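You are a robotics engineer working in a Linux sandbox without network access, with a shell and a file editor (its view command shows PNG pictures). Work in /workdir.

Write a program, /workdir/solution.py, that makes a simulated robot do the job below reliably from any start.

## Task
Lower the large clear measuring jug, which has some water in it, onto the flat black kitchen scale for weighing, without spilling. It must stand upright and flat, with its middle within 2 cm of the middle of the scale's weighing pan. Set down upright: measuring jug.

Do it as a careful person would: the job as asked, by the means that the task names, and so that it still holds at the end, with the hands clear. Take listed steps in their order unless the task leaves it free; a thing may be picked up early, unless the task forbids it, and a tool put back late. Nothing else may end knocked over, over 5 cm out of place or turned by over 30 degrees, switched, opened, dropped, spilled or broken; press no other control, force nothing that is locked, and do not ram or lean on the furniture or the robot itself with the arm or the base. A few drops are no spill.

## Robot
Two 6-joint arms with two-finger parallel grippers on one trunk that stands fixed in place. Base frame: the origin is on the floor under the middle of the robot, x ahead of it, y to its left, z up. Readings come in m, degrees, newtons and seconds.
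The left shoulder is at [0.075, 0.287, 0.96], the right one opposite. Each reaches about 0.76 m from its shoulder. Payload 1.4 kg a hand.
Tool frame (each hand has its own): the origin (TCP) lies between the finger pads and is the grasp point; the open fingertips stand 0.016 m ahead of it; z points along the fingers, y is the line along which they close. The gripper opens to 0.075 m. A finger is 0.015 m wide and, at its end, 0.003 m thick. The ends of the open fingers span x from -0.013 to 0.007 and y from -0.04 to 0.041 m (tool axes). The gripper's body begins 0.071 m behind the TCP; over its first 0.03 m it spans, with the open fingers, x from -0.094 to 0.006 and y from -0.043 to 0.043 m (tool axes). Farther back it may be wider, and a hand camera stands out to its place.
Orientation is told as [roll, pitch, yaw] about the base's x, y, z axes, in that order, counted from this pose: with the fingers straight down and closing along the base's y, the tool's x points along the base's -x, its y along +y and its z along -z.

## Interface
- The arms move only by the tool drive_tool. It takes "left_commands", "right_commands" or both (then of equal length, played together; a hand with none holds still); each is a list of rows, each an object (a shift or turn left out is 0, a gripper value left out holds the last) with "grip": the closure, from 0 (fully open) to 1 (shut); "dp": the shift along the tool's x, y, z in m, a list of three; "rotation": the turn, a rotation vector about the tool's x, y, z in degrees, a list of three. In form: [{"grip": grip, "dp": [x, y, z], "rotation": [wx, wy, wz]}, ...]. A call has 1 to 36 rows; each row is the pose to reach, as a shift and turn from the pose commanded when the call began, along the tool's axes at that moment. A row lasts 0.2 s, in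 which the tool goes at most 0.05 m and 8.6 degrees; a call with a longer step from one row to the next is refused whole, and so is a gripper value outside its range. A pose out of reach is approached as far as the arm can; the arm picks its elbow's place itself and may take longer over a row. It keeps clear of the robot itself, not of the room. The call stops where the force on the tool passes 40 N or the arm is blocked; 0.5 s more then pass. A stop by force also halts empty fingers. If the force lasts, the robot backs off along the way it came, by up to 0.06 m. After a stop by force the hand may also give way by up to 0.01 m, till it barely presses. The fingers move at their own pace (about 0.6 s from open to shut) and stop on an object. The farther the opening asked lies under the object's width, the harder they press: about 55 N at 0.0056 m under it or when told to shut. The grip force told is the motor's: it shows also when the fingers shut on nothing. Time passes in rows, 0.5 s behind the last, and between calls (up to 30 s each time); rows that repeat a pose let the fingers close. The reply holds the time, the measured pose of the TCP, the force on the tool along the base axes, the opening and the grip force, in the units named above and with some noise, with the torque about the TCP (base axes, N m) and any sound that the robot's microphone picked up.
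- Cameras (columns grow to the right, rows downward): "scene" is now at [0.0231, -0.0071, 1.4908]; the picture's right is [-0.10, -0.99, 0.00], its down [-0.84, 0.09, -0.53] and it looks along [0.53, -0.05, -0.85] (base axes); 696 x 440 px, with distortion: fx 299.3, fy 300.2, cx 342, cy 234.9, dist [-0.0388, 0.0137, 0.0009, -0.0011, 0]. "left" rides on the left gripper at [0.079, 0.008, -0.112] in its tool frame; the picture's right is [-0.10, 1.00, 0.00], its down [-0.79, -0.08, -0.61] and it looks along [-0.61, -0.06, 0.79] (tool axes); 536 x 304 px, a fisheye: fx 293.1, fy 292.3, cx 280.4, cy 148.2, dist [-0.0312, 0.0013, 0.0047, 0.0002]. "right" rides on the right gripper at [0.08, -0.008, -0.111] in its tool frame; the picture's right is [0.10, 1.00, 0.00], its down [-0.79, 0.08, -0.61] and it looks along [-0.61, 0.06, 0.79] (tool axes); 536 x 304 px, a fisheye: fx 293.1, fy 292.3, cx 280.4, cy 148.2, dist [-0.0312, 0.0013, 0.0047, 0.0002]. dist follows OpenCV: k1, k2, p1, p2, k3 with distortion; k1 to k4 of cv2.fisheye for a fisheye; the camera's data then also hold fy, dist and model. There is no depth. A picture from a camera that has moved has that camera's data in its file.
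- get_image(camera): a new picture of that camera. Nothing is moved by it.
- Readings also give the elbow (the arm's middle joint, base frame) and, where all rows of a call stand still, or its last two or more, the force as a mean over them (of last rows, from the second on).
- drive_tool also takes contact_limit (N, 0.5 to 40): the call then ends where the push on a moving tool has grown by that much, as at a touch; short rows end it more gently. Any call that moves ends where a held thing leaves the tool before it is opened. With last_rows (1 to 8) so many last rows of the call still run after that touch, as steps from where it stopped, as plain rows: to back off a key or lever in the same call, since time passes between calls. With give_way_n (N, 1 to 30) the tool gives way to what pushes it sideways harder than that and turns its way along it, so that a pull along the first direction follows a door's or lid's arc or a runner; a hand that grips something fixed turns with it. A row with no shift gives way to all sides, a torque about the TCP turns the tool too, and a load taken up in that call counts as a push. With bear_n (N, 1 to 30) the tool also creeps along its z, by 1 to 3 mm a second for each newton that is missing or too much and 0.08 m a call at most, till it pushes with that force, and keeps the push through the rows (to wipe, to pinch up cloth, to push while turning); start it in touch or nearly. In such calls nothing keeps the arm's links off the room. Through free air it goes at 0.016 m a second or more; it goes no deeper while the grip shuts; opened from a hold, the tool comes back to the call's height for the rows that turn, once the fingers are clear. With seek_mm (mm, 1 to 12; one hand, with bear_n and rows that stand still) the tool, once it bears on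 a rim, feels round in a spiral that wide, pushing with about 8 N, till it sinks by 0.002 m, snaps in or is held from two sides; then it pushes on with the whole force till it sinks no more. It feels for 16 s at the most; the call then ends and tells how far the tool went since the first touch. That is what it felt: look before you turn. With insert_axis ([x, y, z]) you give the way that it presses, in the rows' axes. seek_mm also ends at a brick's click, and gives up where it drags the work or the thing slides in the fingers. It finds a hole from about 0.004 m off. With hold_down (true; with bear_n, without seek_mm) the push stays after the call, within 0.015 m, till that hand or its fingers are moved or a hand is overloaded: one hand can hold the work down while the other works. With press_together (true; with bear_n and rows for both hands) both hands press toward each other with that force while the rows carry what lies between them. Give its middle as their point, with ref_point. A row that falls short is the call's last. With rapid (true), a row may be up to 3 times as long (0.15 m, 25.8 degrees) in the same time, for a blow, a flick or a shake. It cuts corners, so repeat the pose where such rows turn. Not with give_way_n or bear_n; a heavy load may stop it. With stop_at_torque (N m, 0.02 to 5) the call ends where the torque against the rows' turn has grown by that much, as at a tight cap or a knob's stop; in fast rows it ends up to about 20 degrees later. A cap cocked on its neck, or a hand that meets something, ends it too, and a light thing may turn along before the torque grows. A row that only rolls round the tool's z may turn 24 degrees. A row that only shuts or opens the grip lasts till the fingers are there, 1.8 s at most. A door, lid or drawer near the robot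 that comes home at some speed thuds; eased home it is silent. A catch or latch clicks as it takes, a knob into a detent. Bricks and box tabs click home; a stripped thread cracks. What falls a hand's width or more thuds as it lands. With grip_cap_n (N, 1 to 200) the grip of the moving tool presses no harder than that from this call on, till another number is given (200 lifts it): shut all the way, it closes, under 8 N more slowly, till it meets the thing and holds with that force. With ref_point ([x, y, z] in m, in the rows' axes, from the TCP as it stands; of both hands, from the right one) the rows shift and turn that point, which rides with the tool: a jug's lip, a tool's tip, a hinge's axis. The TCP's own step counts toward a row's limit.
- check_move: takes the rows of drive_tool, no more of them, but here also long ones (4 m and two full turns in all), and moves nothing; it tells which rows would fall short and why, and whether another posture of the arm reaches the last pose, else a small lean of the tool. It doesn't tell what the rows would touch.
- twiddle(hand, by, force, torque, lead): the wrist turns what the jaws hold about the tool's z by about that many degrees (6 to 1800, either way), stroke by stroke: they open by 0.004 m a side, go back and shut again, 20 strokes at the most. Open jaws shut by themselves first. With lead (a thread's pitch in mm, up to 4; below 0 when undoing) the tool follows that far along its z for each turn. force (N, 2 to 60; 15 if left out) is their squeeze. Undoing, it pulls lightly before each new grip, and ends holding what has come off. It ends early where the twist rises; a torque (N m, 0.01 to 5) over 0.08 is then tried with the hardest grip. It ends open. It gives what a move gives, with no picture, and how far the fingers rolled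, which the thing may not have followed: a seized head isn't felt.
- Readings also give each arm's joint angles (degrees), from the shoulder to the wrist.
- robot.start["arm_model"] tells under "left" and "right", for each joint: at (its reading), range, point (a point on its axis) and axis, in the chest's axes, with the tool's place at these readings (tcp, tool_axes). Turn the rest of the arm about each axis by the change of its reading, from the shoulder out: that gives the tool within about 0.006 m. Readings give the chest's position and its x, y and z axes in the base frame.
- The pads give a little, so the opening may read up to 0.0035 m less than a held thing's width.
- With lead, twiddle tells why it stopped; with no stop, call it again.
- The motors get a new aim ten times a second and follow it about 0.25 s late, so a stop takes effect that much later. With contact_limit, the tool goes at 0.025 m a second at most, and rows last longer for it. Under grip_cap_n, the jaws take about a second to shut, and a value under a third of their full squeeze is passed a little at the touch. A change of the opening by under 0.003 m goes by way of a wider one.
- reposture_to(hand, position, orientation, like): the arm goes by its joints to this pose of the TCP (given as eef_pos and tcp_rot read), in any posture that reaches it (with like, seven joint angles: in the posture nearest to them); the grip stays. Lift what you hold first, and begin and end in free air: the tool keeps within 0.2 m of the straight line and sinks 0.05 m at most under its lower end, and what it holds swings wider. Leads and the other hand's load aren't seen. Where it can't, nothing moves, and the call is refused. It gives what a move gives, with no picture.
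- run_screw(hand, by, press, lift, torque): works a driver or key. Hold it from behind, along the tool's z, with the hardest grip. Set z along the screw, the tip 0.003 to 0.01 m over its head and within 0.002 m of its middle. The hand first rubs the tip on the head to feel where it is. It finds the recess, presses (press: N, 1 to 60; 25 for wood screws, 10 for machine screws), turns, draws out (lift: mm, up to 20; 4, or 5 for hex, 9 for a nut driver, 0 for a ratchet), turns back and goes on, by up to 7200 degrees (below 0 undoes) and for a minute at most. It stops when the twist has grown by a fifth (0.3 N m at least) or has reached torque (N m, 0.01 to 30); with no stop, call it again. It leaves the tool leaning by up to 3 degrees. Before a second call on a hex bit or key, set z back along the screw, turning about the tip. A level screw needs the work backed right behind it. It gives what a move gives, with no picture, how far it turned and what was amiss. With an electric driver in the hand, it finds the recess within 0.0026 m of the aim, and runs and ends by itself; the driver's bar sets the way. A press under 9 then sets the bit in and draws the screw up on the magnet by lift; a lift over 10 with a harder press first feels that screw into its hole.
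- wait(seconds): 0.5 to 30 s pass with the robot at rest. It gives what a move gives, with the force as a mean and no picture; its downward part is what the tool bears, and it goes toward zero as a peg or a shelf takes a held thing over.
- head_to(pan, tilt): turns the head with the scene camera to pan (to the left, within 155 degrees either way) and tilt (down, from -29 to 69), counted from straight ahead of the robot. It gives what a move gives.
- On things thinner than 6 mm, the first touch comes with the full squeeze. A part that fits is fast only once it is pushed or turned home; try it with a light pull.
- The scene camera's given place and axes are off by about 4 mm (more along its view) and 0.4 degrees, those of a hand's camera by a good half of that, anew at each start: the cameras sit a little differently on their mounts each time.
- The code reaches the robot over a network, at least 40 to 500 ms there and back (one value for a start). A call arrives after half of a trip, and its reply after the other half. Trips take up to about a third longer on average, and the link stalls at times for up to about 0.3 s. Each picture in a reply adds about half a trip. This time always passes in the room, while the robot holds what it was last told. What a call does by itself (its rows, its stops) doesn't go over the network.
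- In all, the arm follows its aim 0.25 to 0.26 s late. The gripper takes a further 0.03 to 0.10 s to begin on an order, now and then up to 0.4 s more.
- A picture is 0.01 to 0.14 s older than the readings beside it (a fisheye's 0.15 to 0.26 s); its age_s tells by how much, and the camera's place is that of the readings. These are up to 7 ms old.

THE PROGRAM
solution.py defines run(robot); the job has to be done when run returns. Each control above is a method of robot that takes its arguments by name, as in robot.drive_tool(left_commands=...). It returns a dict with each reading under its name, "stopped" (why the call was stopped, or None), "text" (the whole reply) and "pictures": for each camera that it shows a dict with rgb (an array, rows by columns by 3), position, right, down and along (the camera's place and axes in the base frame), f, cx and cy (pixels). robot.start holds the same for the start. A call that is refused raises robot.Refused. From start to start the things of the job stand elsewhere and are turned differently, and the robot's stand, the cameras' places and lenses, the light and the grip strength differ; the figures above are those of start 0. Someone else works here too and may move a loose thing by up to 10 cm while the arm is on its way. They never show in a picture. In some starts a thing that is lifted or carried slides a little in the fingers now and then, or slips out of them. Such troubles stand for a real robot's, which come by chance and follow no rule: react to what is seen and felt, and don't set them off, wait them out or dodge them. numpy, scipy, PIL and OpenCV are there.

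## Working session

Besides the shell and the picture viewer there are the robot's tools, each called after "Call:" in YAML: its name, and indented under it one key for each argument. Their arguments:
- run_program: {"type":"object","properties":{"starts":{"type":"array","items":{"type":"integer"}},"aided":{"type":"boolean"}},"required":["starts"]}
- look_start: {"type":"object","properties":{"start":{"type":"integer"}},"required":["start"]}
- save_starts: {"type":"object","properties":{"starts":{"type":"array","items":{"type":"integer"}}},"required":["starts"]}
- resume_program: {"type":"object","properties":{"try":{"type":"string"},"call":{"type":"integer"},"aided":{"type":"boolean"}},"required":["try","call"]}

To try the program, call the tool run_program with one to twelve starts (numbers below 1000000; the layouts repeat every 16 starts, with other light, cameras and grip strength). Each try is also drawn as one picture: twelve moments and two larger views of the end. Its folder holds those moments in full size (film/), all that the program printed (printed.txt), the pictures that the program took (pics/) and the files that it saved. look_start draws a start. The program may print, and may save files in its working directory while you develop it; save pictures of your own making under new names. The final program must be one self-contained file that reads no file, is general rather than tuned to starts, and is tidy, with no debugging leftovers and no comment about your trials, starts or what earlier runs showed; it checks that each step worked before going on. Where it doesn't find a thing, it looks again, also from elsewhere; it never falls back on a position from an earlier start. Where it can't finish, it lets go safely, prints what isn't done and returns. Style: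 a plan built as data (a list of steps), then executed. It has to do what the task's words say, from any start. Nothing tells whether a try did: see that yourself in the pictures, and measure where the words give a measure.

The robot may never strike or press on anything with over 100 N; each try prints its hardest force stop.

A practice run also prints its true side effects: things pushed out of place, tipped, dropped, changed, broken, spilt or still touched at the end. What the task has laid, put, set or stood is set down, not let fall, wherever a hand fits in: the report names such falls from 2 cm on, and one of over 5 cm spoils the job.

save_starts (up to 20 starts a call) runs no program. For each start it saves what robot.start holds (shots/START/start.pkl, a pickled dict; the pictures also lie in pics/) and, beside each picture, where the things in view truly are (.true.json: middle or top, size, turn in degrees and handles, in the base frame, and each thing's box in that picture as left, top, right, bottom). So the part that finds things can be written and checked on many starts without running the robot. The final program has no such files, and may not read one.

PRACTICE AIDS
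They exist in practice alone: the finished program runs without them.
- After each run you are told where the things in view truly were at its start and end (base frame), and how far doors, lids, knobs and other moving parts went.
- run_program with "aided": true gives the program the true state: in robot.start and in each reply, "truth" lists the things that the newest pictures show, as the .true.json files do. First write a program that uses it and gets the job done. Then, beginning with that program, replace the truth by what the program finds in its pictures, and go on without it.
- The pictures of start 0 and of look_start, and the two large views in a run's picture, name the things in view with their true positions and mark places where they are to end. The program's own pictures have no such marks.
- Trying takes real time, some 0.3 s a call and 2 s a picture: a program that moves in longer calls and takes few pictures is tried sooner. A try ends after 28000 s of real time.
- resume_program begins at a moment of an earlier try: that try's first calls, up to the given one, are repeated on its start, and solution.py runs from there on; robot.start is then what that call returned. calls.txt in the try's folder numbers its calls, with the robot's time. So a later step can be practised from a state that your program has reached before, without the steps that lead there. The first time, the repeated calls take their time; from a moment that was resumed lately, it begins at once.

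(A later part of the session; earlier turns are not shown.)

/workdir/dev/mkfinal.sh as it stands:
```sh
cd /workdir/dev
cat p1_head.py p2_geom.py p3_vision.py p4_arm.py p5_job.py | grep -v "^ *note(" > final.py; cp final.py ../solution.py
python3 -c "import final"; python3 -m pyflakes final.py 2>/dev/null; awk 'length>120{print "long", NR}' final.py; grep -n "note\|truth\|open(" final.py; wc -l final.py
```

Call:
run_program:
  starts: [10,11,12,13,14,15,17,18]
  aided: true

```text
start 10: the program ran to its end; ended at 170 s after 130 calls; force stops 0; side effects: none; picture: runs/036_start10/film.png
truly, at the start (base frame, m): measuring jug middle [0.431, -0.264, 0.852], turned -90.0 degrees; kitchen scale pan top [0.598, 0.13, 0.798], turned -90.0 degrees; kitchen scale tare button middle [0.494, 0.075, 0.799], slid to -0.0 (shut 0.0, open 0.002); kitchen scale middle [0.58, 0.13, 0.789], turned -90.0 degrees
truly, at the end (base frame, m): measuring jug middle [0.603, 0.123, 0.87], turned -81.0 degrees; kitchen scale pan top [0.598, 0.13, 0.798], turned -90.0 degrees
truly, parts that move: kitchen scale tare button slides from 0 (shut) to 2 (open) mm: -0 at the start, -0 to -0 on the way, -0 at the end; card front turns from 0 (shut) to 172 (open) degrees: -0 at the start, -0 to -0 on the way, -0 at the end; tweezer grip turns from 0 (shut) to 4 (open) degrees: -0 at the start, -0 to -0 on the way, -0 at the end; ribbon bow turns from -4 (shut) to 60 (open) degrees: 0 at the start, 0 to 0 on the way, 0 at the end; ribbon bow turns from -4 (shut) to 60 (open) degrees: 0 at the start, 0 to 0 on the way, 0 at the end; ribbon bow turns from -9 (shut) to 60 (open) degrees: -4.5 at the start, -4.5 to -4.5 on the way, -4.5 at the end; punch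 lever turns from 0 (shut) to 16 (open) degrees: -0 at the start, -0 to -0 on the way, -0 at the end; filming light switch slides from 0 (shut) to 10 (open) mm: -0 at the start, -0 to -0 on the way, -0 at the end
SLACK [0.541, -0.006, 0.891] -> [0.57, 0.041, 0.874] -79.0 3 gap 0.0217 None
Could not carry the jug over the pan: the jug has slid too far in the fingers
SLACK [0.57, 0.041, 0.874] -> [0.582, 0.05, 0.875] -88.0 6 gap 0.0093 None
The jug stands on the middle of the scale's pan.

start 11: the program ran to its end; ended at 156 s after 116 calls; force stops 0; side effects: none; picture: runs/036_start11/film.png
truly, at the start (base frame, m): measuring jug middle [0.556, -0.258, 0.852], turned -90.0 degrees; kitchen scale pan top [0.648, 0.13, 0.798], turned -90.0 degrees; kitchen scale tare button middle [0.544, 0.075, 0.799], slid to -0.0 (shut 0.0, open 0.002); kitchen scale middle [0.63, 0.13, 0.789], turned -90.0 degrees
truly, at the end (base frame, m): measuring jug middle [0.645, 0.119, 0.87], turned -86.0 degrees; kitchen scale pan top [0.648, 0.13, 0.798], turned -90.0 degrees
truly, parts that move: kitchen scale tare button slides from 0 (shut) to 2 (open) mm: -0 at the start, -0 to -0 on the way, -0 at the end; tweezer grip turns from 0 (shut) to 4 (open) degrees: -0 at the start, -0 to -0 on the way, -0 at the end; card front turns from 0 (shut) to 172 (open) degrees: -0 at the start, -0 to -0 on the way, -0 at the end; ribbon bow turns from -4 (shut) to 60 (open) degrees: 0 at the start, 0 to 0 on the way, 0 at the end; ribbon bow turns from -9 (shut) to 60 (open) degrees: -4.5 at the start, -4.5 to -4.5 on the way, -4.5 at the end; ribbon bow turns from -9 (shut) to 60 (open) degrees: -4.5 at the start, -4.5 to -4.5 on the way, -4.5 at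 the end; ribbon bow turns from -4 (shut) to 60 (open) degrees: 0 at the start, 0 to 0 on the way, 0 at the end; punch lever turns from 0 (shut) to 16 (open) degrees: -0 at the start, -0 to -0 on the way, -0 at the end
SLACK [0.644, 0.11, 0.879] -> [0.662, 0.119, 0.87] -74.0 0 gap 0.0214 None
Could not carry the jug over the pan: the jug has slid too far in the fingers
SLACK [0.662, 0.119, 0.87] -> [0.666, 0.119, 0.87] -69.0 0 gap 0.0 None
Could not clear the head camera's view: the jug has left the fingers
The jug stands on the middle of the scale's pan.
The jug fell out of the fingers on the way, so some water may have been spilt.

start 12: the program ran to its end; ended at 81 s after 64 calls; force stops 0; side effects: none; picture: runs/036_start12/film.png
truly, at the start (base frame, m): measuring jug middle [0.491, -0.103, 0.852], turned -90.0 degrees; kitchen scale pan top [0.598, 0.13, 0.798], turned -90.0 degrees; kitchen scale tare button middle [0.494, 0.075, 0.799], slid to -0.0 (shut 0.0, open 0.002); kitchen scale middle [0.58, 0.13, 0.789], turned -90.0 degrees; filming light switch middle [0.6, 0.331, 1.257], slid to -0.0 (shut 0.0, open 0.01)
truly, at the end (base frame, m): measuring jug middle [0.611, 0.127, 0.87], turned -82.0 degrees; kitchen scale pan top [0.598, 0.13, 0.798], turned -90.0 degrees
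truly, parts that move: kitchen scale tare button slides from 0 (shut) to 2 (open) mm: -0 at the start, -0 to -0 on the way, -0 at the end; filming light switch slides from 0 (shut) to 10 (open) mm: -0 at the start, -0 to -0 on the way, -0 at the end; ribbon bow turns from -9 (shut) to 60 (open) degrees: -4.5 at the start, -4.5 to -4.5 on the way, -4.5 at the end; card front turns from 0 (shut) to 172 (open) degrees: -0 at the start, -0 to -0 on the way, -0 at the end; ribbon bow turns from -4 (shut) to 60 (open) degrees: 0 at the start, 0 to 0 on the way, 0 at the end; tweezer grip turns from 0 (shut) to 4 (open) degrees: -0 at the start, -0 to -0 on the way, -0 at the end; punch lever turns from 0 (shut) to 16 (open) degrees: -0 at the start, -0 to -0 on the way, -0 at the end
SLACK [0.599, 0.12, 0.879] -> [0.607, 0.121, 0.872] -80.0 2 gap 0.0216 None
SLACK [0.607, 0.121, 0.872] -> [0.608, 0.124, 0.872] -83.0 2 gap 0.0097 None
The jug stands on the middle of the scale's pan.

start 13: the program ran to its end; ended at 158 s after 114 calls; force stops 0; side effects: none; picture: runs/036_start13/film.png
truly, at the start (base frame, m): measuring jug middle [0.586, -0.301, 0.852], turned -90.0 degrees; kitchen scale pan top [0.598, 0.08, 0.798], turned -90.0 degrees; kitchen scale tare button middle [0.494, 0.025, 0.799], slid to -0.0 (shut 0.0, open 0.002); kitchen scale middle [0.58, 0.08, 0.789], turned -90.0 degrees
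truly, at the end (base frame, m): measuring jug middle [0.592, 0.07, 0.87], turned -76.0 degrees; kitchen scale pan top [0.598, 0.08, 0.798], turned -90.0 degrees
truly, parts that move: kitchen scale tare button slides from 0 (shut) to 2 (open) mm: -0 at the start, -0 to -0 on the way, -0 at the end; tweezer grip turns from 0 (shut) to 4 (open) degrees: -0 at the start, -0 to -0 on the way, -0 at the end; card front turns from 0 (shut) to 172 (open) degrees: -0 at the start, -0 to -0 on the way, -0 at the end; ribbon bow turns from -4 (shut) to 60 (open) degrees: 0 at the start, 0 to 0 on the way, 0 at the end; ribbon bow turns from -9 (shut) to 60 (open) degrees: -4.5 at the start, -4.5 to -4.5 on the way, -4.5 at the end; punch lever turns from 0 (shut) to 16 (open) degrees: -0 at the start, -0 to -0 on the way, -0 at the end
SLACK [0.585, -0.066, 0.898] -> [0.6, -0.02, 0.871] -56.0 0 gap 0.0217 None
Could not carry the jug over the pan: the jug has slid too far in the fingers
SLACK [0.6, -0.02, 0.871] -> [0.6, -0.055, 0.859] -59.0 16 gap 0.0 None
Could not clear the head camera's view: the jug has left the fingers
The jug stands on the middle of the scale's pan.
The jug fell out of the fingers on the way, so some water may have been spilt.

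start 14: the program ran to its end; ended at 164 s after 127 calls; force stops 0; side effects: none; picture: runs/036_start14/film.png
truly, at the start (base frame, m): measuring jug middle [0.558, -0.223, 0.852], turned -90.0 degrees; kitchen scale pan top [0.598, 0.18, 0.798], turned -90.0 degrees; kitchen scale tare button middle [0.494, 0.125, 0.799], slid to -0.0 (shut 0.0, open 0.002); kitchen scale middle [0.58, 0.18, 0.789], turned -90.0 degrees
truly, at the end (base frame, m): measuring jug middle [0.599, 0.171, 0.87], turned -86.0 degrees; kitchen scale pan top [0.598, 0.18, 0.798], turned -90.0 degrees; filming light switch middle [0.6, 0.381, 1.257], slid to -0.0 (shut 0.0, open 0.01)
truly, parts that move: kitchen scale tare button slides from 0 (shut) to 2 (open) mm: -0 at the start, -0 to -0 on the way, -0 at the end; filming light switch slides from 0 (shut) to 10 (open) mm: -0 at the start, -0 to -0 on the way, -0 at the end; tweezer grip turns from 0 (shut) to 4 (open) degrees: -0 at the start, -0 to -0 on the way, -0 at the end; card front turns from 0 (shut) to 172 (open) degrees: -0 at the start, -0 to -0 on the way, -0 at the end; ribbon bow turns from -4 (shut) to 60 (open) degrees: 0 at the start, 0 to 0 on the way, 0 at the end; ribbon bow turns from -9 (shut) to 60 (open) degrees: -4.5 at the start, -4.5 to -4.5 on the way, -4.5 at the end; punch lever turns from 0 (shut) to 16 (open) degrees: -0 at the start, -0 to -0 on the way, -0 at the end
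SLACK [0.597, 0.153, 0.886] -> [0.607, 0.168, 0.876] -81.0 5 gap 0.0218 None
Could not carry the jug over the pan: the jug has slid too far in the fingers
SLACK [0.607, 0.168, 0.876] -> [0.614, 0.186, 0.876] -86.0 7 gap 0.0092 None
The jug stands on the middle of the scale's pan.

start 15: the program ran to its end; ended at 184 s after 141 calls; force stops 0; side effects: none; picture: runs/036_start15/film.png
truly, at the start (base frame, m): measuring jug middle [0.479, -0.156, 0.852], turned -90.0 degrees; kitchen scale pan top [0.648, 0.18, 0.798], turned -90.0 degrees; kitchen scale tare button middle [0.544, 0.125, 0.799], slid to -0.0 (shut 0.0, open 0.002); kitchen scale middle [0.63, 0.18, 0.789], turned -90.0 degrees
truly, at the end (base frame, m): measuring jug middle [0.644, 0.169, 0.87], turned -74.0 degrees; kitchen scale pan top [0.648, 0.18, 0.798], turned -90.0 degrees
truly, parts that move: kitchen scale tare button slides from 0 (shut) to 2 (open) mm: -0 at the start, -0 to -0 on the way, -0 at the end; card front turns from 0 (shut) to 172 (open) degrees: -0 at the start, -0 to -0 on the way, -0 at the end; ribbon bow turns from -4 (shut) to 60 (open) degrees: 0 at the start, 0 to 0 on the way, 0 at the end; ribbon bow turns from -9 (shut) to 60 (open) degrees: -4.5 at the start, -4.5 to -4.5 on the way, -4.5 at the end; tweezer grip turns from 0 (shut) to 4 (open) degrees: -0 at the start, -0 to -0 on the way, -0 at the end; punch lever turns from 0 (shut) to 16 (open) degrees: -0 at the start, -0 to -0 on the way, -0 at the end
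SLACK [0.567, 0.013, 0.885] -> [0.6, 0.053, 0.877] -70.0 7 gap 0.0218 None
Could not carry the jug over the pan: the jug has slid too far in the fingers
SLACK [0.6, 0.053, 0.877] -> [0.614, 0.066, 0.876] -80.0 5 gap 0.0085 None
The jug stands on the middle of the scale's pan.

start 17: the program ran to its end; ended at 190 s after 132 calls; force stops 0; side effects: none; picture: runs/036_start17/film.png
truly, at the start (base frame, m): measuring jug middle [0.474, -0.085, 0.852], turned -90.0 degrees; kitchen scale pan top [0.598, 0.13, 0.798], turned -90.0 degrees; kitchen scale tare button middle [0.494, 0.075, 0.799], slid to -0.0 (shut 0.0, open 0.002); kitchen scale middle [0.58, 0.13, 0.789], turned -90.0 degrees
truly, at the end (base frame, m): measuring jug middle [0.594, 0.117, 0.87], turned -88.0 degrees; kitchen scale pan top [0.598, 0.13, 0.798], turned -90.0 degrees
truly, parts that move: kitchen scale tare button slides from 0 (shut) to 2 (open) mm: -0 at the start, -0 to -0 on the way, -0 at the end; ribbon bow turns from -9 (shut) to 60 (open) degrees: -4.5 at the start, -4.5 to -4.5 on the way, -4.5 at the end; card front turns from 0 (shut) to 172 (open) degrees: -0 at the start, -0 to -0 on the way, -0 at the end; ribbon bow turns from -4 (shut) to 60 (open) degrees: 0 at the start, 0 to 0 on the way, 0 at the end; tweezer grip turns from 0 (shut) to 4 (open) degrees: -0 at the start, -0 to -0 on the way, -0 at the end; punch lever turns from 0 (shut) to 16 (open) degrees: -0 at the start, -0 to -0 on the way, -0 at the end; filming light switch slides from 0 (shut) to 10 (open) mm: -0 at the start, -0 to -0 on the way, -0 at the end
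SLACK [0.571, 0.082, 0.886] -> [0.603, 0.119, 0.875] -79.0 4 gap 0.0218 None
SLACK [0.603, 0.119, 0.875] -> [0.61, 0.13, 0.876] -85.0 6 gap 0.0095 None
Could not check that the jug stands on the middle of the pan: the jug is not on the middle of the pan
The jug stands on the middle of the scale's pan.

start 18: the program ran to its end; ended at 181 s after 136 calls; force stops 0; side effects: none; picture: runs/036_start18/film.png
truly, at the start (base frame, m): measuring jug middle [0.573, -0.074, 0.852], turned -90.0 degrees; kitchen scale pan top [0.648, 0.13, 0.798], turned -90.0 degrees; kitchen scale tare button middle [0.544, 0.075, 0.799], slid to -0.0 (shut 0.0, open 0.002); kitchen scale middle [0.63, 0.13, 0.789], turned -90.0 degrees
truly, at the end (base frame, m): measuring jug middle [0.652, 0.123, 0.87], turned -86.0 degrees; kitchen scale pan top [0.648, 0.13, 0.798], turned -90.0 degrees
truly, parts that move: kitchen scale tare button slides from 0 (shut) to 2 (open) mm: -0 at the start, -0 to -0 on the way, -0 at the end; ribbon bow turns from -9 (shut) to 60 (open) degrees: -4.5 at the start, -4.5 to -4.5 on the way, -4.5 at the end; card front turns from 0 (shut) to 172 (open) degrees: -0 at the start, -0 to -0 on the way, -0 at the end; ribbon bow turns from -4 (shut) to 60 (open) degrees: 0 at the start, 0 to 0 on the way, 0 at the end; tweezer grip turns from 0 (shut) to 4 (open) degrees: -0 at the start, -0 to -0 on the way, -0 at the end; ribbon bow turns from -4 (shut) to 60 (open) degrees: 0 at the start, 0 to 0 on the way, 0 at the end; punch lever turns from 0 (shut) to 16 (open) degrees: -0 at the start, -0 to -0 on the way, -0 at the end
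SLACK [0.588, -0.033, 0.889] -> [0.614, 0.01, 0.876] -81.0 5 gap 0.0218 None
Could not carry the jug over the pan: the jug has slid too far in the fingers
SLACK [0.614, 0.01, 0.876] -> [0.613, 0.018, 0.878] -82.0 9 gap 0.0095 None
The jug stands on the middle of the scale's pan.
```

```bash
cd /workdir && sh dev/mkfinal.sh && diff dev/final_run030.py solution.py | grep -c '^[<>]'; grep -n "SLACK \[\|slack_in\|practice\|pickle" solution.py; tail -22 solution.py
```

```text
966 final.py
24
    for step in plan:
        try:
            step.action(job)
        except (Setback, job.robot.Refused) as trouble:
            print(f"Could not {step.purpose}: {trouble}")
            return
        if job.done:
            return


def run(robot):
    job = Job(robot)
    for _ in range(ATTEMPTS):
        execute(job, PLAN)
        if job.done:
            print("The jug stands on the middle of the scale's pan.")
            break
    else:
        execute(job, [Step("let go and stand back", Job.stand_back)])
        print("Not done: the jug is not seen standing on the middle of the scale's pan.")
    if job.fell:
        print("The jug fell out of the fingers on the way, so some water may have been spilt.")
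```

Call:
run_program:
  starts: [30000,30001,30002,30003,30004,30005,30006,30007,30008,30009,30010,30011]

```text
start 30000: the program ran to its end; ended at 82 s after 66 calls; force stops 0; side effects: none; picture: runs/037_start30000/film.png
truly, at the start (base frame, m): measuring jug middle [0.472, -0.143, 0.852], turned -90.0 degrees; kitchen scale pan top [0.598, 0.13, 0.798], turned -90.0 degrees; kitchen scale tare button middle [0.494, 0.075, 0.799], slid to -0.0 (shut 0.0, open 0.002); kitchen scale middle [0.58, 0.13, 0.789], turned -90.0 degrees
truly, at the end (base frame, m): measuring jug middle [0.601, 0.125, 0.87], turned -87.0 degrees; kitchen scale pan top [0.598, 0.13, 0.798], turned -90.0 degrees
truly, parts that move: kitchen scale tare button slides from 0 (shut) to 2 (open) mm: -0 at the start, -0 to -0 on the way, -0 at the end; card front turns from 0 (shut) to 172 (open) degrees: -0 at the start, -0 to -0 on the way, -0 at the end; ribbon bow turns from -9 (shut) to 60 (open) degrees: -4.5 at the start, -4.5 to -4.5 on the way, -4.5 at the end; ribbon bow turns from -4 (shut) to 60 (open) degrees: 0 at the start, 0 to 0 on the way, 0 at the end; tweezer grip turns from 0 (shut) to 4 (open) degrees: -0 at the start, -0 to -0 on the way, -0 at the end; ribbon bow turns from -9 (shut) to 60 (open) degrees: -4.5 at the start, -4.5 to -4.5 on the way, -4.5 at the end; punch lever turns from 0 (shut) to 16 (open) degrees: -0 at the start, -0 to -0 on the way, -0 at the end
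The jug stands on the middle of the scale's pan.

start 30001: the program ran to its end; ended at 85 s after 65 calls; force stops 0; side effects: none; picture: runs/037_start30001/film.png
truly, at the start (base frame, m): measuring jug middle [0.474, -0.085, 0.852], turned -90.0 degrees; kitchen scale pan top [0.598, 0.13, 0.798], turned -90.0 degrees; kitchen scale tare button middle [0.494, 0.075, 0.799], slid to -0.0 (shut 0.0, open 0.002); kitchen scale middle [0.58, 0.13, 0.789], turned -90.0 degrees
truly, at the end (base frame, m): measuring jug middle [0.594, 0.119, 0.87], turned -86.0 degrees; kitchen scale pan top [0.598, 0.13, 0.798], turned -90.0 degrees
truly, parts that move: kitchen scale tare button slides from 0 (shut) to 2 (open) mm: -0 at the start, -0 to -0 on the way, -0 at the end; ribbon bow turns from -9 (shut) to 60 (open) degrees: -4.5 at the start, -4.5 to -4.5 on the way, -4.5 at the end; card front turns from 0 (shut) to 172 (open) degrees: -0 at the start, -0 to -0 on the way, -0 at the end; ribbon bow turns from -4 (shut) to 60 (open) degrees: 0 at the start, 0 to 0 on the way, 0 at the end; tweezer grip turns from 0 (shut) to 4 (open) degrees: -0 at the start, -0 to -0 on the way, -0 at the end; punch lever turns from 0 (shut) to 16 (open) degrees: -0 at the start, -0 to -0 on the way, -0 at the end
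The jug stands on the middle of the scale's pan.

start 30002: the program ran to its end; ended at 86 s after 69 calls; force stops 0; side effects: none; picture: runs/037_start30002/film.png
truly, at the start (base frame, m): measuring jug middle [0.573, -0.074, 0.852], turned -90.0 degrees; kitchen scale pan top [0.648, 0.13, 0.798], turned -90.0 degrees; kitchen scale tare button middle [0.544, 0.075, 0.799], slid to -0.0 (shut 0.0, open 0.002); kitchen scale middle [0.63, 0.13, 0.789], turned -90.0 degrees
truly, at the end (base frame, m): measuring jug middle [0.652, 0.123, 0.87], turned -88.0 degrees; kitchen scale pan top [0.648, 0.13, 0.798], turned -90.0 degrees
truly, parts that move: kitchen scale tare button slides from 0 (shut) to 2 (open) mm: -0 at the start, -0 to -0 on the way, -0 at the end; ribbon bow turns from -9 (shut) to 60 (open) degrees: -4.5 at the start, -4.5 to -4.5 on the way, -4.5 at the end; card front turns from 0 (shut) to 172 (open) degrees: -0 at the start, -0 to -0 on the way, -0 at the end; ribbon bow turns from -4 (shut) to 60 (open) degrees: 0 at the start, 0 to 0 on the way, 0 at the end; tweezer grip turns from 0 (shut) to 4 (open) degrees: -0 at the start, -0 to -0 on the way, -0 at the end; punch lever turns from 0 (shut) to 16 (open) degrees: -0 at the start, -0 to -0 on the way, -0 at the end
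The jug stands on the middle of the scale's pan.

start 30003: the program ran to its end; ended at 106 s after 70 calls; force stops 0; side effects: none; picture: runs/037_start30003/film.png
truly, at the start (base frame, m): measuring jug middle [0.439, -0.133, 0.852], turned -90.0 degrees; kitchen scale pan top [0.598, 0.13, 0.798], turned -90.0 degrees; kitchen scale tare button middle [0.494, 0.075, 0.799], slid to -0.0 (shut 0.0, open 0.002); kitchen scale middle [0.58, 0.13, 0.789], turned -90.0 degrees; filming light switch middle [0.6, 0.331, 1.257], slid to -0.0 (shut 0.0, open 0.01)
truly, at the end (base frame, m): measuring jug middle [0.604, 0.127, 0.87], turned -88.0 degrees; kitchen scale pan top [0.598, 0.13, 0.798], turned -90.0 degrees
truly, parts that move: kitchen scale tare button slides from 0 (shut) to 2 (open) mm: -0 at the start, -0 to -0 on the way, -0 at the end; filming light switch slides from 0 (shut) to 10 (open) mm: -0 at the start, -0 to -0 on the way, -0 at the end; card front turns from 0 (shut) to 172 (open) degrees: -0 at the start, -0 to -0 on the way, -0 at the end; ribbon bow turns from -9 (shut) to 60 (open) degrees: -4.5 at the start, -4.5 to -4.5 on the way, -4.5 at the end; ribbon bow turns from -4 (shut) to 60 (open) degrees: 0 at the start, 0 to 0 on the way, 0 at the end; tweezer grip turns from 0 (shut) to 4 (open) degrees: -0 at the start, -0 to -0 on the way, -0 at the end; punch lever turns from 0 (shut) to 16 (open) degrees: -0 at the start, -0 to -0 on the way, -0 at the end
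The jug stands on the middle of the scale's pan.

start 30004: the program ran to its end; ended at 105 s after 71 calls; force stops 0; side effects: none; picture: runs/037_start30004/film.png
truly, at the start (base frame, m): measuring jug middle [0.653, -0.098, 0.852], turned -90.0 degrees; kitchen scale pan top [0.698, 0.13, 0.798], turned -90.0 degrees; kitchen scale tare button middle [0.594, 0.075, 0.799], slid to -0.0 (shut 0.0, open 0.002); kitchen scale middle [0.68, 0.13, 0.789], turned -90.0 degrees
truly, at the end (base frame, m): measuring jug middle [0.703, 0.127, 0.87], turned -87.0 degrees; kitchen scale pan top [0.698, 0.13, 0.798], turned -90.0 degrees
truly, parts that move: kitchen scale tare button slides from 0 (shut) to 2 (open) mm: -0 at the start, -0 to -0 on the way, -0 at the end; ribbon bow turns from -9 (shut) to 60 (open) degrees: -4.5 at the start, -4.5 to -4.5 on the way, -4.5 at the end; card front turns from 0 (shut) to 172 (open) degrees: -0 at the start, -0 to -0 on the way, -0 at the end; ribbon bow turns from -4 (shut) to 60 (open) degrees: 0 at the start, 0 to 0 on the way, 0 at the end; tweezer grip turns from 0 (shut) to 4 (open) degrees: -0 at the start, -0 to -0 on the way, -0 at the end; ribbon bow turns from -9 (shut) to 60 (open) degrees: -4.5 at the start, -4.5 to -4.5 on the way, -4.5 at the end; punch lever turns from 0 (shut) to 16 (open) degrees: -0 at the start, -0 to -0 on the way, -0 at the end
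The jug stands on the middle of the scale's pan.

start 30005: the program ran to its end; ended at 85 s after 69 calls; force stops 0; side effects: none; picture: runs/037_start30005/film.png
truly, at the start (base frame, m): measuring jug middle [0.548, -0.246, 0.852], turned -90.0 degrees; kitchen scale pan top [0.598, 0.13, 0.798], turned -90.0 degrees; kitchen scale tare button middle [0.494, 0.075, 0.799], slid to -0.0 (shut 0.0, open 0.002); kitchen scale middle [0.58, 0.13, 0.789], turned -90.0 degrees
truly, at the end (base frame, m): measuring jug middle [0.603, 0.125, 0.87], turned -78.0 degrees; kitchen scale pan top [0.598, 0.13, 0.798], turned -90.0 degrees
truly, parts that move: kitchen scale tare button slides from 0 (shut) to 2 (open) mm: -0 at the start, -0 to -0 on the way, -0 at the end; card front turns from 0 (shut) to 172 (open) degrees: -0 at the start, -0 to -0 on the way, -0 at the end; tweezer grip turns from 0 (shut) to 4 (open) degrees: -0 at the start, -0 to -0 on the way, -0 at the end; ribbon bow turns from -4 (shut) to 60 (open) degrees: 0 at the start, 0 to 0 on the way, 0 at the end; ribbon bow turns from -9 (shut) to 60 (open) degrees: -4.5 at the start, -4.5 to -4.5 on the way, -4.5 at the end; punch lever turns from 0 (shut) to 16 (open) degrees: -0 at the start, -0 to -0 on the way, -0 at the end
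The jug stands on the middle of the scale's pan.

start 30006: the program ran to its end; ended at 100 s after 68 calls; force stops 0; side effects: none; picture: runs/037_start30006/film.png
truly, at the start (base frame, m): measuring jug middle [0.584, -0.03, 0.852], turned -90.0 degrees; kitchen scale pan top [0.648, 0.18, 0.798], turned -90.0 degrees; kitchen scale tare button middle [0.544, 0.125, 0.799], slid to -0.0 (shut 0.0, open 0.002); kitchen scale middle [0.63, 0.18, 0.789], turned -90.0 degrees
truly, at the end (base frame, m): measuring jug middle [0.651, 0.174, 0.87], turned -75.0 degrees; kitchen scale pan top [0.648, 0.18, 0.798], turned -90.0 degrees
truly, parts that move: kitchen scale tare button slides from 0 (shut) to 2 (open) mm: -0 at the start, -0 to -0 on the way, -0 at the end; ribbon bow turns from -9 (shut) to 60 (open) degrees: -4.5 at the start, -4.5 to -4.5 on the way, -4.5 at the end; card front turns from 0 (shut) to 172 (open) degrees: -0 at the start, -0 to -0 on the way, -0 at the end; ribbon bow turns from -4 (shut) to 60 (open) degrees: 0 at the start, 0 to 0 on the way, 0 at the end; tweezer grip turns from 0 (shut) to 4 (open) degrees: -0 at the start, -0 to -0 on the way, -0 at the end; punch lever turns from 0 (shut) to 16 (open) degrees: -0 at the start, -0 to -0 on the way, -0 at the end
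The jug stands on the middle of the scale's pan.

start 30007: the program ran to its end; ended at 97 s after 70 calls; force stops 0; side effects: none; picture: runs/037_start30007/film.png
truly, at the start (base frame, m): measuring jug middle [0.536, -0.226, 0.852], turned -90.0 degrees; kitchen scale pan top [0.648, 0.13, 0.798], turned -90.0 degrees; kitchen scale tare button middle [0.544, 0.075, 0.799], slid to -0.0 (shut 0.0, open 0.002); kitchen scale middle [0.63, 0.13, 0.789], turned -90.0 degrees
truly, at the end (base frame, m): measuring jug middle [0.654, 0.126, 0.87], turned -87.0 degrees; kitchen scale pan top [0.648, 0.13, 0.798], turned -90.0 degrees
truly, parts that move: kitchen scale tare button slides from 0 (shut) to 2 (open) mm: -0 at the start, -0 to -0 on the way, -0 at the end; card front turns from 0 (shut) to 172 (open) degrees: -0 at the start, -0 to -0 on the way, -0 at the end; ribbon bow turns from -4 (shut) to 60 (open) degrees: 0 at the start, 0 to 0 on the way, 0 at the end; ribbon bow turns from -4 (shut) to 60 (open) degrees: 0 at the start, 0 to 0 on the way, 0 at the end; tweezer grip turns from 0 (shut) to 4 (open) degrees: -0 at the start, -0 to -0 on the way, -0 at the end; ribbon bow turns from -9 (shut) to 60 (open) degrees: -4.5 at the start, -4.5 to -4.5 on the way, -4.5 at the end; punch lever turns from 0 (shut) to 16 (open) degrees: -0 at the start, -0 to -0 on the way, -0 at the end
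The jug stands on the middle of the scale's pan.

start 30008: the program ran to its end; ended at 82 s after 72 calls; force stops 0; side effects: none; picture: runs/037_start30008/film.png
truly, at the start (base frame, m): measuring jug middle [0.528, -0.2, 0.852], turned -90.0 degrees; kitchen scale pan top [0.648, 0.13, 0.798], turned -90.0 degrees; kitchen scale tare button middle [0.544, 0.075, 0.799], slid to -0.0 (shut 0.0, open 0.002); kitchen scale middle [0.63, 0.13, 0.789], turned -90.0 degrees
truly, at the end (base frame, m): measuring jug middle [0.648, 0.122, 0.87], turned -79.0 degrees; kitchen scale pan top [0.648, 0.13, 0.798], turned -90.0 degrees
truly, parts that move: kitchen scale tare button slides from 0 (shut) to 2 (open) mm: -0 at the start, -0 to -0 on the way, -0 at the end; card front turns from 0 (shut) to 172 (open) degrees: -0 at the start, -0 to -0 on the way, -0 at the end; ribbon bow turns from -4 (shut) to 60 (open) degrees: 0 at the start, 0 to 0 on the way, 0 at the end; ribbon bow turns from -9 (shut) to 60 (open) degrees: -4.5 at the start, -4.5 to -4.5 on the way, -4.5 at the end; tweezer grip turns from 0 (shut) to 4 (open) degrees: -0 at the start, -0 to -0 on the way, -0 at the end; punch lever turns from 0 (shut) to 16 (open) degrees: -0 at the start, -0 to -0 on the way, -0 at the end
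The jug stands on the middle of the scale's pan.

start 30009: the program ran to its end; ended at 90 s after 67 calls; force stops 0; side effects: none; picture: runs/037_start30009/film.png
truly, at the start (base frame, m): measuring jug middle [0.623, -0.13, 0.852], turned -90.0 degrees; kitchen scale pan top [0.648, 0.18, 0.798], turned -90.0 degrees; kitchen scale tare button middle [0.544, 0.125, 0.799], slid to -0.0 (shut 0.0, open 0.002); kitchen scale middle [0.63, 0.18, 0.789], turned -90.0 degrees
truly, at the end (base frame, m): measuring jug middle [0.649, 0.169, 0.87], turned -71.0 degrees; kitchen scale pan top [0.648, 0.18, 0.798], turned -90.0 degrees
truly, parts that move: kitchen scale tare button slides from 0 (shut) to 2 (open) mm: -0 at the start, -0 to -0 on the way, -0 at the end; card front turns from 0 (shut) to 172 (open) degrees: -0 at the start, -0 to -0 on the way, -0 at the end; ribbon bow turns from -4 (shut) to 60 (open) degrees: 0 at the start, 0 to 0 on the way, 0 at the end; ribbon bow turns from -9 (shut) to 60 (open) degrees: -4.5 at the start, -4.5 to -4.5 on the way, -4.5 at the end; tweezer grip turns from 0 (shut) to 4 (open) degrees: -0 at the start, -0 to -0 on the way, -0 at the end; punch lever turns from 0 (shut) to 16 (open) degrees: -0 at the start, -0 to -0 on the way, -0 at the end
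Could not lower the jug onto the pan: stopped in row 3 (right hand): the arm was blocked; the commanded pose is now the measured one
The jug stands on the middle of the scale's pan.

start 30010: the program ran to its end; ended at 81 s after 70 calls; force stops 0; side effects: none; picture: runs/037_start30010/film.png
truly, at the start (base frame, m): measuring jug middle [0.431, -0.264, 0.852], turned -90.0 degrees; kitchen scale pan top [0.598, 0.13, 0.798], turned -90.0 degrees; kitchen scale tare button middle [0.494, 0.075, 0.799], slid to -0.0 (shut 0.0, open 0.002); kitchen scale middle [0.58, 0.13, 0.789], turned -90.0 degrees
truly, at the end (base frame, m): measuring jug middle [0.597, 0.122, 0.87], turned -84.0 degrees; kitchen scale pan top [0.598, 0.13, 0.798], turned -90.0 degrees
truly, parts that move: kitchen scale tare button slides from 0 (shut) to 2 (open) mm: -0 at the start, -0 to -0 on the way, -0 at the end; card front turns from 0 (shut) to 172 (open) degrees: -0 at the start, -0 to -0 on the way, -0 at the end; tweezer grip turns from 0 (shut) to 4 (open) degrees: -0 at the start, -0 to -0 on the way, -0 at the end; ribbon bow turns from -4 (shut) to 60 (open) degrees: 0 at the start, 0 to 0 on the way, 0 at the end; ribbon bow turns from -9 (shut) to 60 (open) degrees: -4.5 at the start, -4.5 to -4.5 on the way, -4.5 at the end; punch lever turns from 0 (shut) to 16 (open) degrees: -0 at the start, -0 to -0 on the way, -0 at the end
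The jug stands on the middle of the scale's pan.

start 30011: the program ran to its end; ended at 98 s after 74 calls; force stops 0; side effects: none; picture: runs/037_start30011/film.png
truly, at the start (base frame, m): measuring jug middle [0.556, -0.258, 0.852], turned -90.0 degrees; kitchen scale pan top [0.648, 0.13, 0.798], turned -90.0 degrees; kitchen scale tare button middle [0.544, 0.075, 0.799], slid to -0.0 (shut 0.0, open 0.002); kitchen scale middle [0.63, 0.13, 0.789], turned -90.0 degrees
truly, at the end (base frame, m): measuring jug middle [0.649, 0.119, 0.87], turned -88.0 degrees; kitchen scale pan top [0.648, 0.13, 0.798], turned -90.0 degrees
truly, parts that move: kitchen scale tare button slides from 0 (shut) to 2 (open) mm: -0 at the start, -0 to -0 on the way, -0 at the end; tweezer grip turns from 0 (shut) to 4 (open) degrees: -0 at the start, -0 to -0 on the way, -0 at the end; card front turns from 0 (shut) to 172 (open) degrees: -0 at the start, -0 to -0 on the way, -0 at the end; ribbon bow turns from -4 (shut) to 60 (open) degrees: 0 at the start, 0 to 0 on the way, 0 at the end; ribbon bow turns from -9 (shut) to 60 (open) degrees: -4.5 at the start, -4.5 to -4.5 on the way, -4.5 at the end; punch lever turns from 0 (shut) to 16 (open) degrees: -0 at the start, -0 to -0 on the way, -0 at the end
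The jug stands on the middle of the scale's pan.
```

Call:
run_program:
  starts: [30012,30013,30014,30015]

```text
start 30012: the program ran to its end; ended at 82 s after 68 calls; force stops 0; side effects: none; picture: runs/038_start30012/film.png
truly, at the start (base frame, m): measuring jug middle [0.491, -0.103, 0.852], turned -90.0 degrees; kitchen scale pan top [0.598, 0.13, 0.798], turned -90.0 degrees; kitchen scale tare button middle [0.494, 0.075, 0.799], slid to -0.0 (shut 0.0, open 0.002); kitchen scale middle [0.58, 0.13, 0.789], turned -90.0 degrees
truly, at the end (base frame, m): measuring jug middle [0.601, 0.123, 0.87], turned -83.0 degrees; kitchen scale pan top [0.598, 0.13, 0.798], turned -90.0 degrees
truly, parts that move: kitchen scale tare button slides from 0 (shut) to 2 (open) mm: -0 at the start, -0 to -0 on the way, -0 at the end; ribbon bow turns from -9 (shut) to 60 (open) degrees: -4.5 at the start, -4.5 to -4.5 on the way, -4.5 at the end; card front turns from 0 (shut) to 172 (open) degrees: -0 at the start, -0 to -0 on the way, -0 at the end; ribbon bow turns from -4 (shut) to 60 (open) degrees: 0 at the start, 0 to 0 on the way, 0 at the end; tweezer grip turns from 0 (shut) to 4 (open) degrees: -0 at the start, -0 to -0 on the way, -0 at the end; punch lever turns from 0 (shut) to 16 (open) degrees: -0 at the start, -0 to -0 on the way, -0 at the end
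The jug stands on the middle of the scale's pan.

start 30013: the program ran to its end; ended at 102 s after 74 calls; force stops 0; side effects: none; picture: runs/038_start30013/film.png
truly, at the start (base frame, m): measuring jug middle [0.586, -0.301, 0.852], turned -90.0 degrees; kitchen scale pan top [0.598, 0.08, 0.798], turned -90.0 degrees; kitchen scale tare button middle [0.494, 0.025, 0.799], slid to -0.0 (shut 0.0, open 0.002); kitchen scale middle [0.58, 0.08, 0.789], turned -90.0 degrees
truly, at the end (base frame, m): measuring jug middle [0.591, 0.07, 0.87], turned -86.0 degrees; kitchen scale pan top [0.598, 0.08, 0.798], turned -90.0 degrees
truly, parts that move: kitchen scale tare button slides from 0 (shut) to 2 (open) mm: -0 at the start, -0 to -0 on the way, -0 at the end; tweezer grip turns from 0 (shut) to 4 (open) degrees: -0 at the start, -0 to -0 on the way, -0 at the end; card front turns from 0 (shut) to 172 (open) degrees: -0 at the start, -0 to -0 on the way, -0 at the end; ribbon bow turns from -4 (shut) to 60 (open) degrees: 0 at the start, 0 to 0 on the way, 0 at the end; ribbon bow turns from -9 (shut) to 60 (open) degrees: -4.5 at the start, -4.5 to -4.5 on the way, -4.5 at the end; punch lever turns from 0 (shut) to 16 (open) degrees: -0 at the start, -0 to -0 on the way, -0 at the end
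The jug stands on the middle of the scale's pan.

start 30014: the program ran to its end; ended at 99 s after 74 calls; force stops 0; side effects: none; picture: runs/038_start30014/film.png
truly, at the start (base frame, m): measuring jug middle [0.558, -0.223, 0.852], turned -90.0 degrees; kitchen scale pan top [0.598, 0.18, 0.798], turned -90.0 degrees; kitchen scale tare button middle [0.494, 0.125, 0.799], slid to -0.0 (shut 0.0, open 0.002); kitchen scale middle [0.58, 0.18, 0.789], turned -90.0 degrees
truly, at the end (base frame, m): measuring jug middle [0.602, 0.171, 0.87], turned -88.0 degrees; kitchen scale pan top [0.598, 0.18, 0.798], turned -90.0 degrees; filming light switch middle [0.6, 0.381, 1.257], slid to -0.0 (shut 0.0, open 0.01)
truly, parts that move: kitchen scale tare button slides from 0 (shut) to 2 (open) mm: -0 at the start, -0 to -0 on the way, -0 at the end; filming light switch slides from 0 (shut) to 10 (open) mm: -0 at the start, -0 to -0 on the way, -0 at the end; tweezer grip turns from 0 (shut) to 4 (open) degrees: -0 at the start, -0 to -0 on the way, -0 at the end; card front turns from 0 (shut) to 172 (open) degrees: -0 at the start, -0 to -0 on the way, -0 at the end; ribbon bow turns from -4 (shut) to 60 (open) degrees: 0 at the start, 0 to 0 on the way, 0 at the end; ribbon bow turns from -9 (shut) to 60 (open) degrees: -4.5 at the start, -4.5 to -4.5 on the way, -4.5 at the end; punch lever turns from 0 (shut) to 16 (open) degrees: -0 at the start, -0 to -0 on the way, -0 at the end
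The jug stands on the middle of the scale's pan.

start 30015: the program ran to its end; ended at 106 s after 73 calls; force stops 0; side effects: none; picture: runs/038_start30015/film.png
truly, at the start (base frame, m): measuring jug middle [0.479, -0.156, 0.852], turned -90.0 degrees; kitchen scale pan top [0.648, 0.18, 0.798], turned -90.0 degrees; kitchen scale tare button middle [0.544, 0.125, 0.799], slid to -0.0 (shut 0.0, open 0.002); kitchen scale middle [0.63, 0.18, 0.789], turned -90.0 degrees
truly, at the end (base frame, m): measuring jug middle [0.649, 0.173, 0.87], turned -77.0 degrees; kitchen scale pan top [0.648, 0.18, 0.798], turned -90.0 degrees
truly, parts that move: kitchen scale tare button slides from 0 (shut) to 2 (open) mm: -0 at the start, -0 to -0 on the way, -0 at the end; card front turns from 0 (shut) to 172 (open) degrees: -0 at the start, -0 to -0 on the way, -0 at the end; ribbon bow turns from -4 (shut) to 60 (open) degrees: 0 at the start, 0 to 0 on the way, 0 at the end; ribbon bow turns from -9 (shut) to 60 (open) degrees: -4.5 at the start, -4.5 to -4.5 on the way, -4.5 at the end; ribbon bow turns from -4 (shut) to 60 (open) degrees: 0 at the start, 0 to 0 on the way, 0 at the end; tweezer grip turns from 0 (shut) to 4 (open) degrees: -0 at the start, -0 to -0 on the way, -0 at the end; punch lever turns from 0 (shut) to 16 (open) degrees: -0 at the start, -0 to -0 on the way, -0 at the end
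The jug stands on the middle of the scale's pan.
```

View /workdir/runs/037_start30009/film.png

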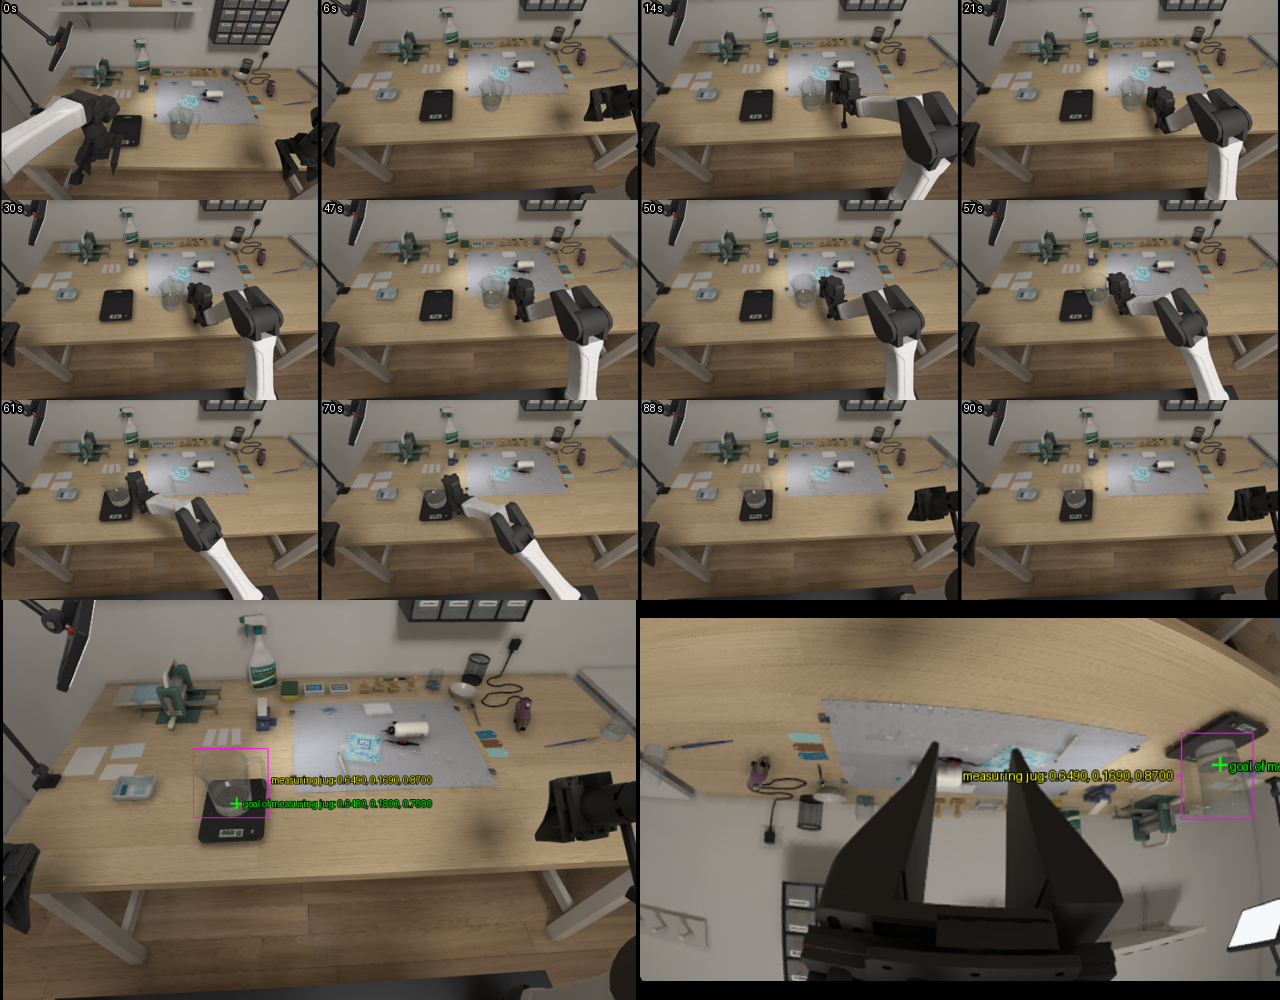

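```bash
cd /workdir && cmp solution.py runs/037_start30000/solution.py && cmp solution.py runs/038_start30015/solution.py && echo "solution.py is the tested file"; python3 - <<'E'
import numpy as np
d=[(3,5),(4,11),(4,7),(6,3),(5,3),(5,5),(3,6),(6,4),(0,8),(1,11),(1,8),(1,11),(3,7),(7,10),(4,9),(1,7)]
m=np.hypot(*np.array(d).T); print(len(m), m.min().round(1), m.max().round(1))
E
```

```text
solution.py is the tested file
16 5.8 12.2
```

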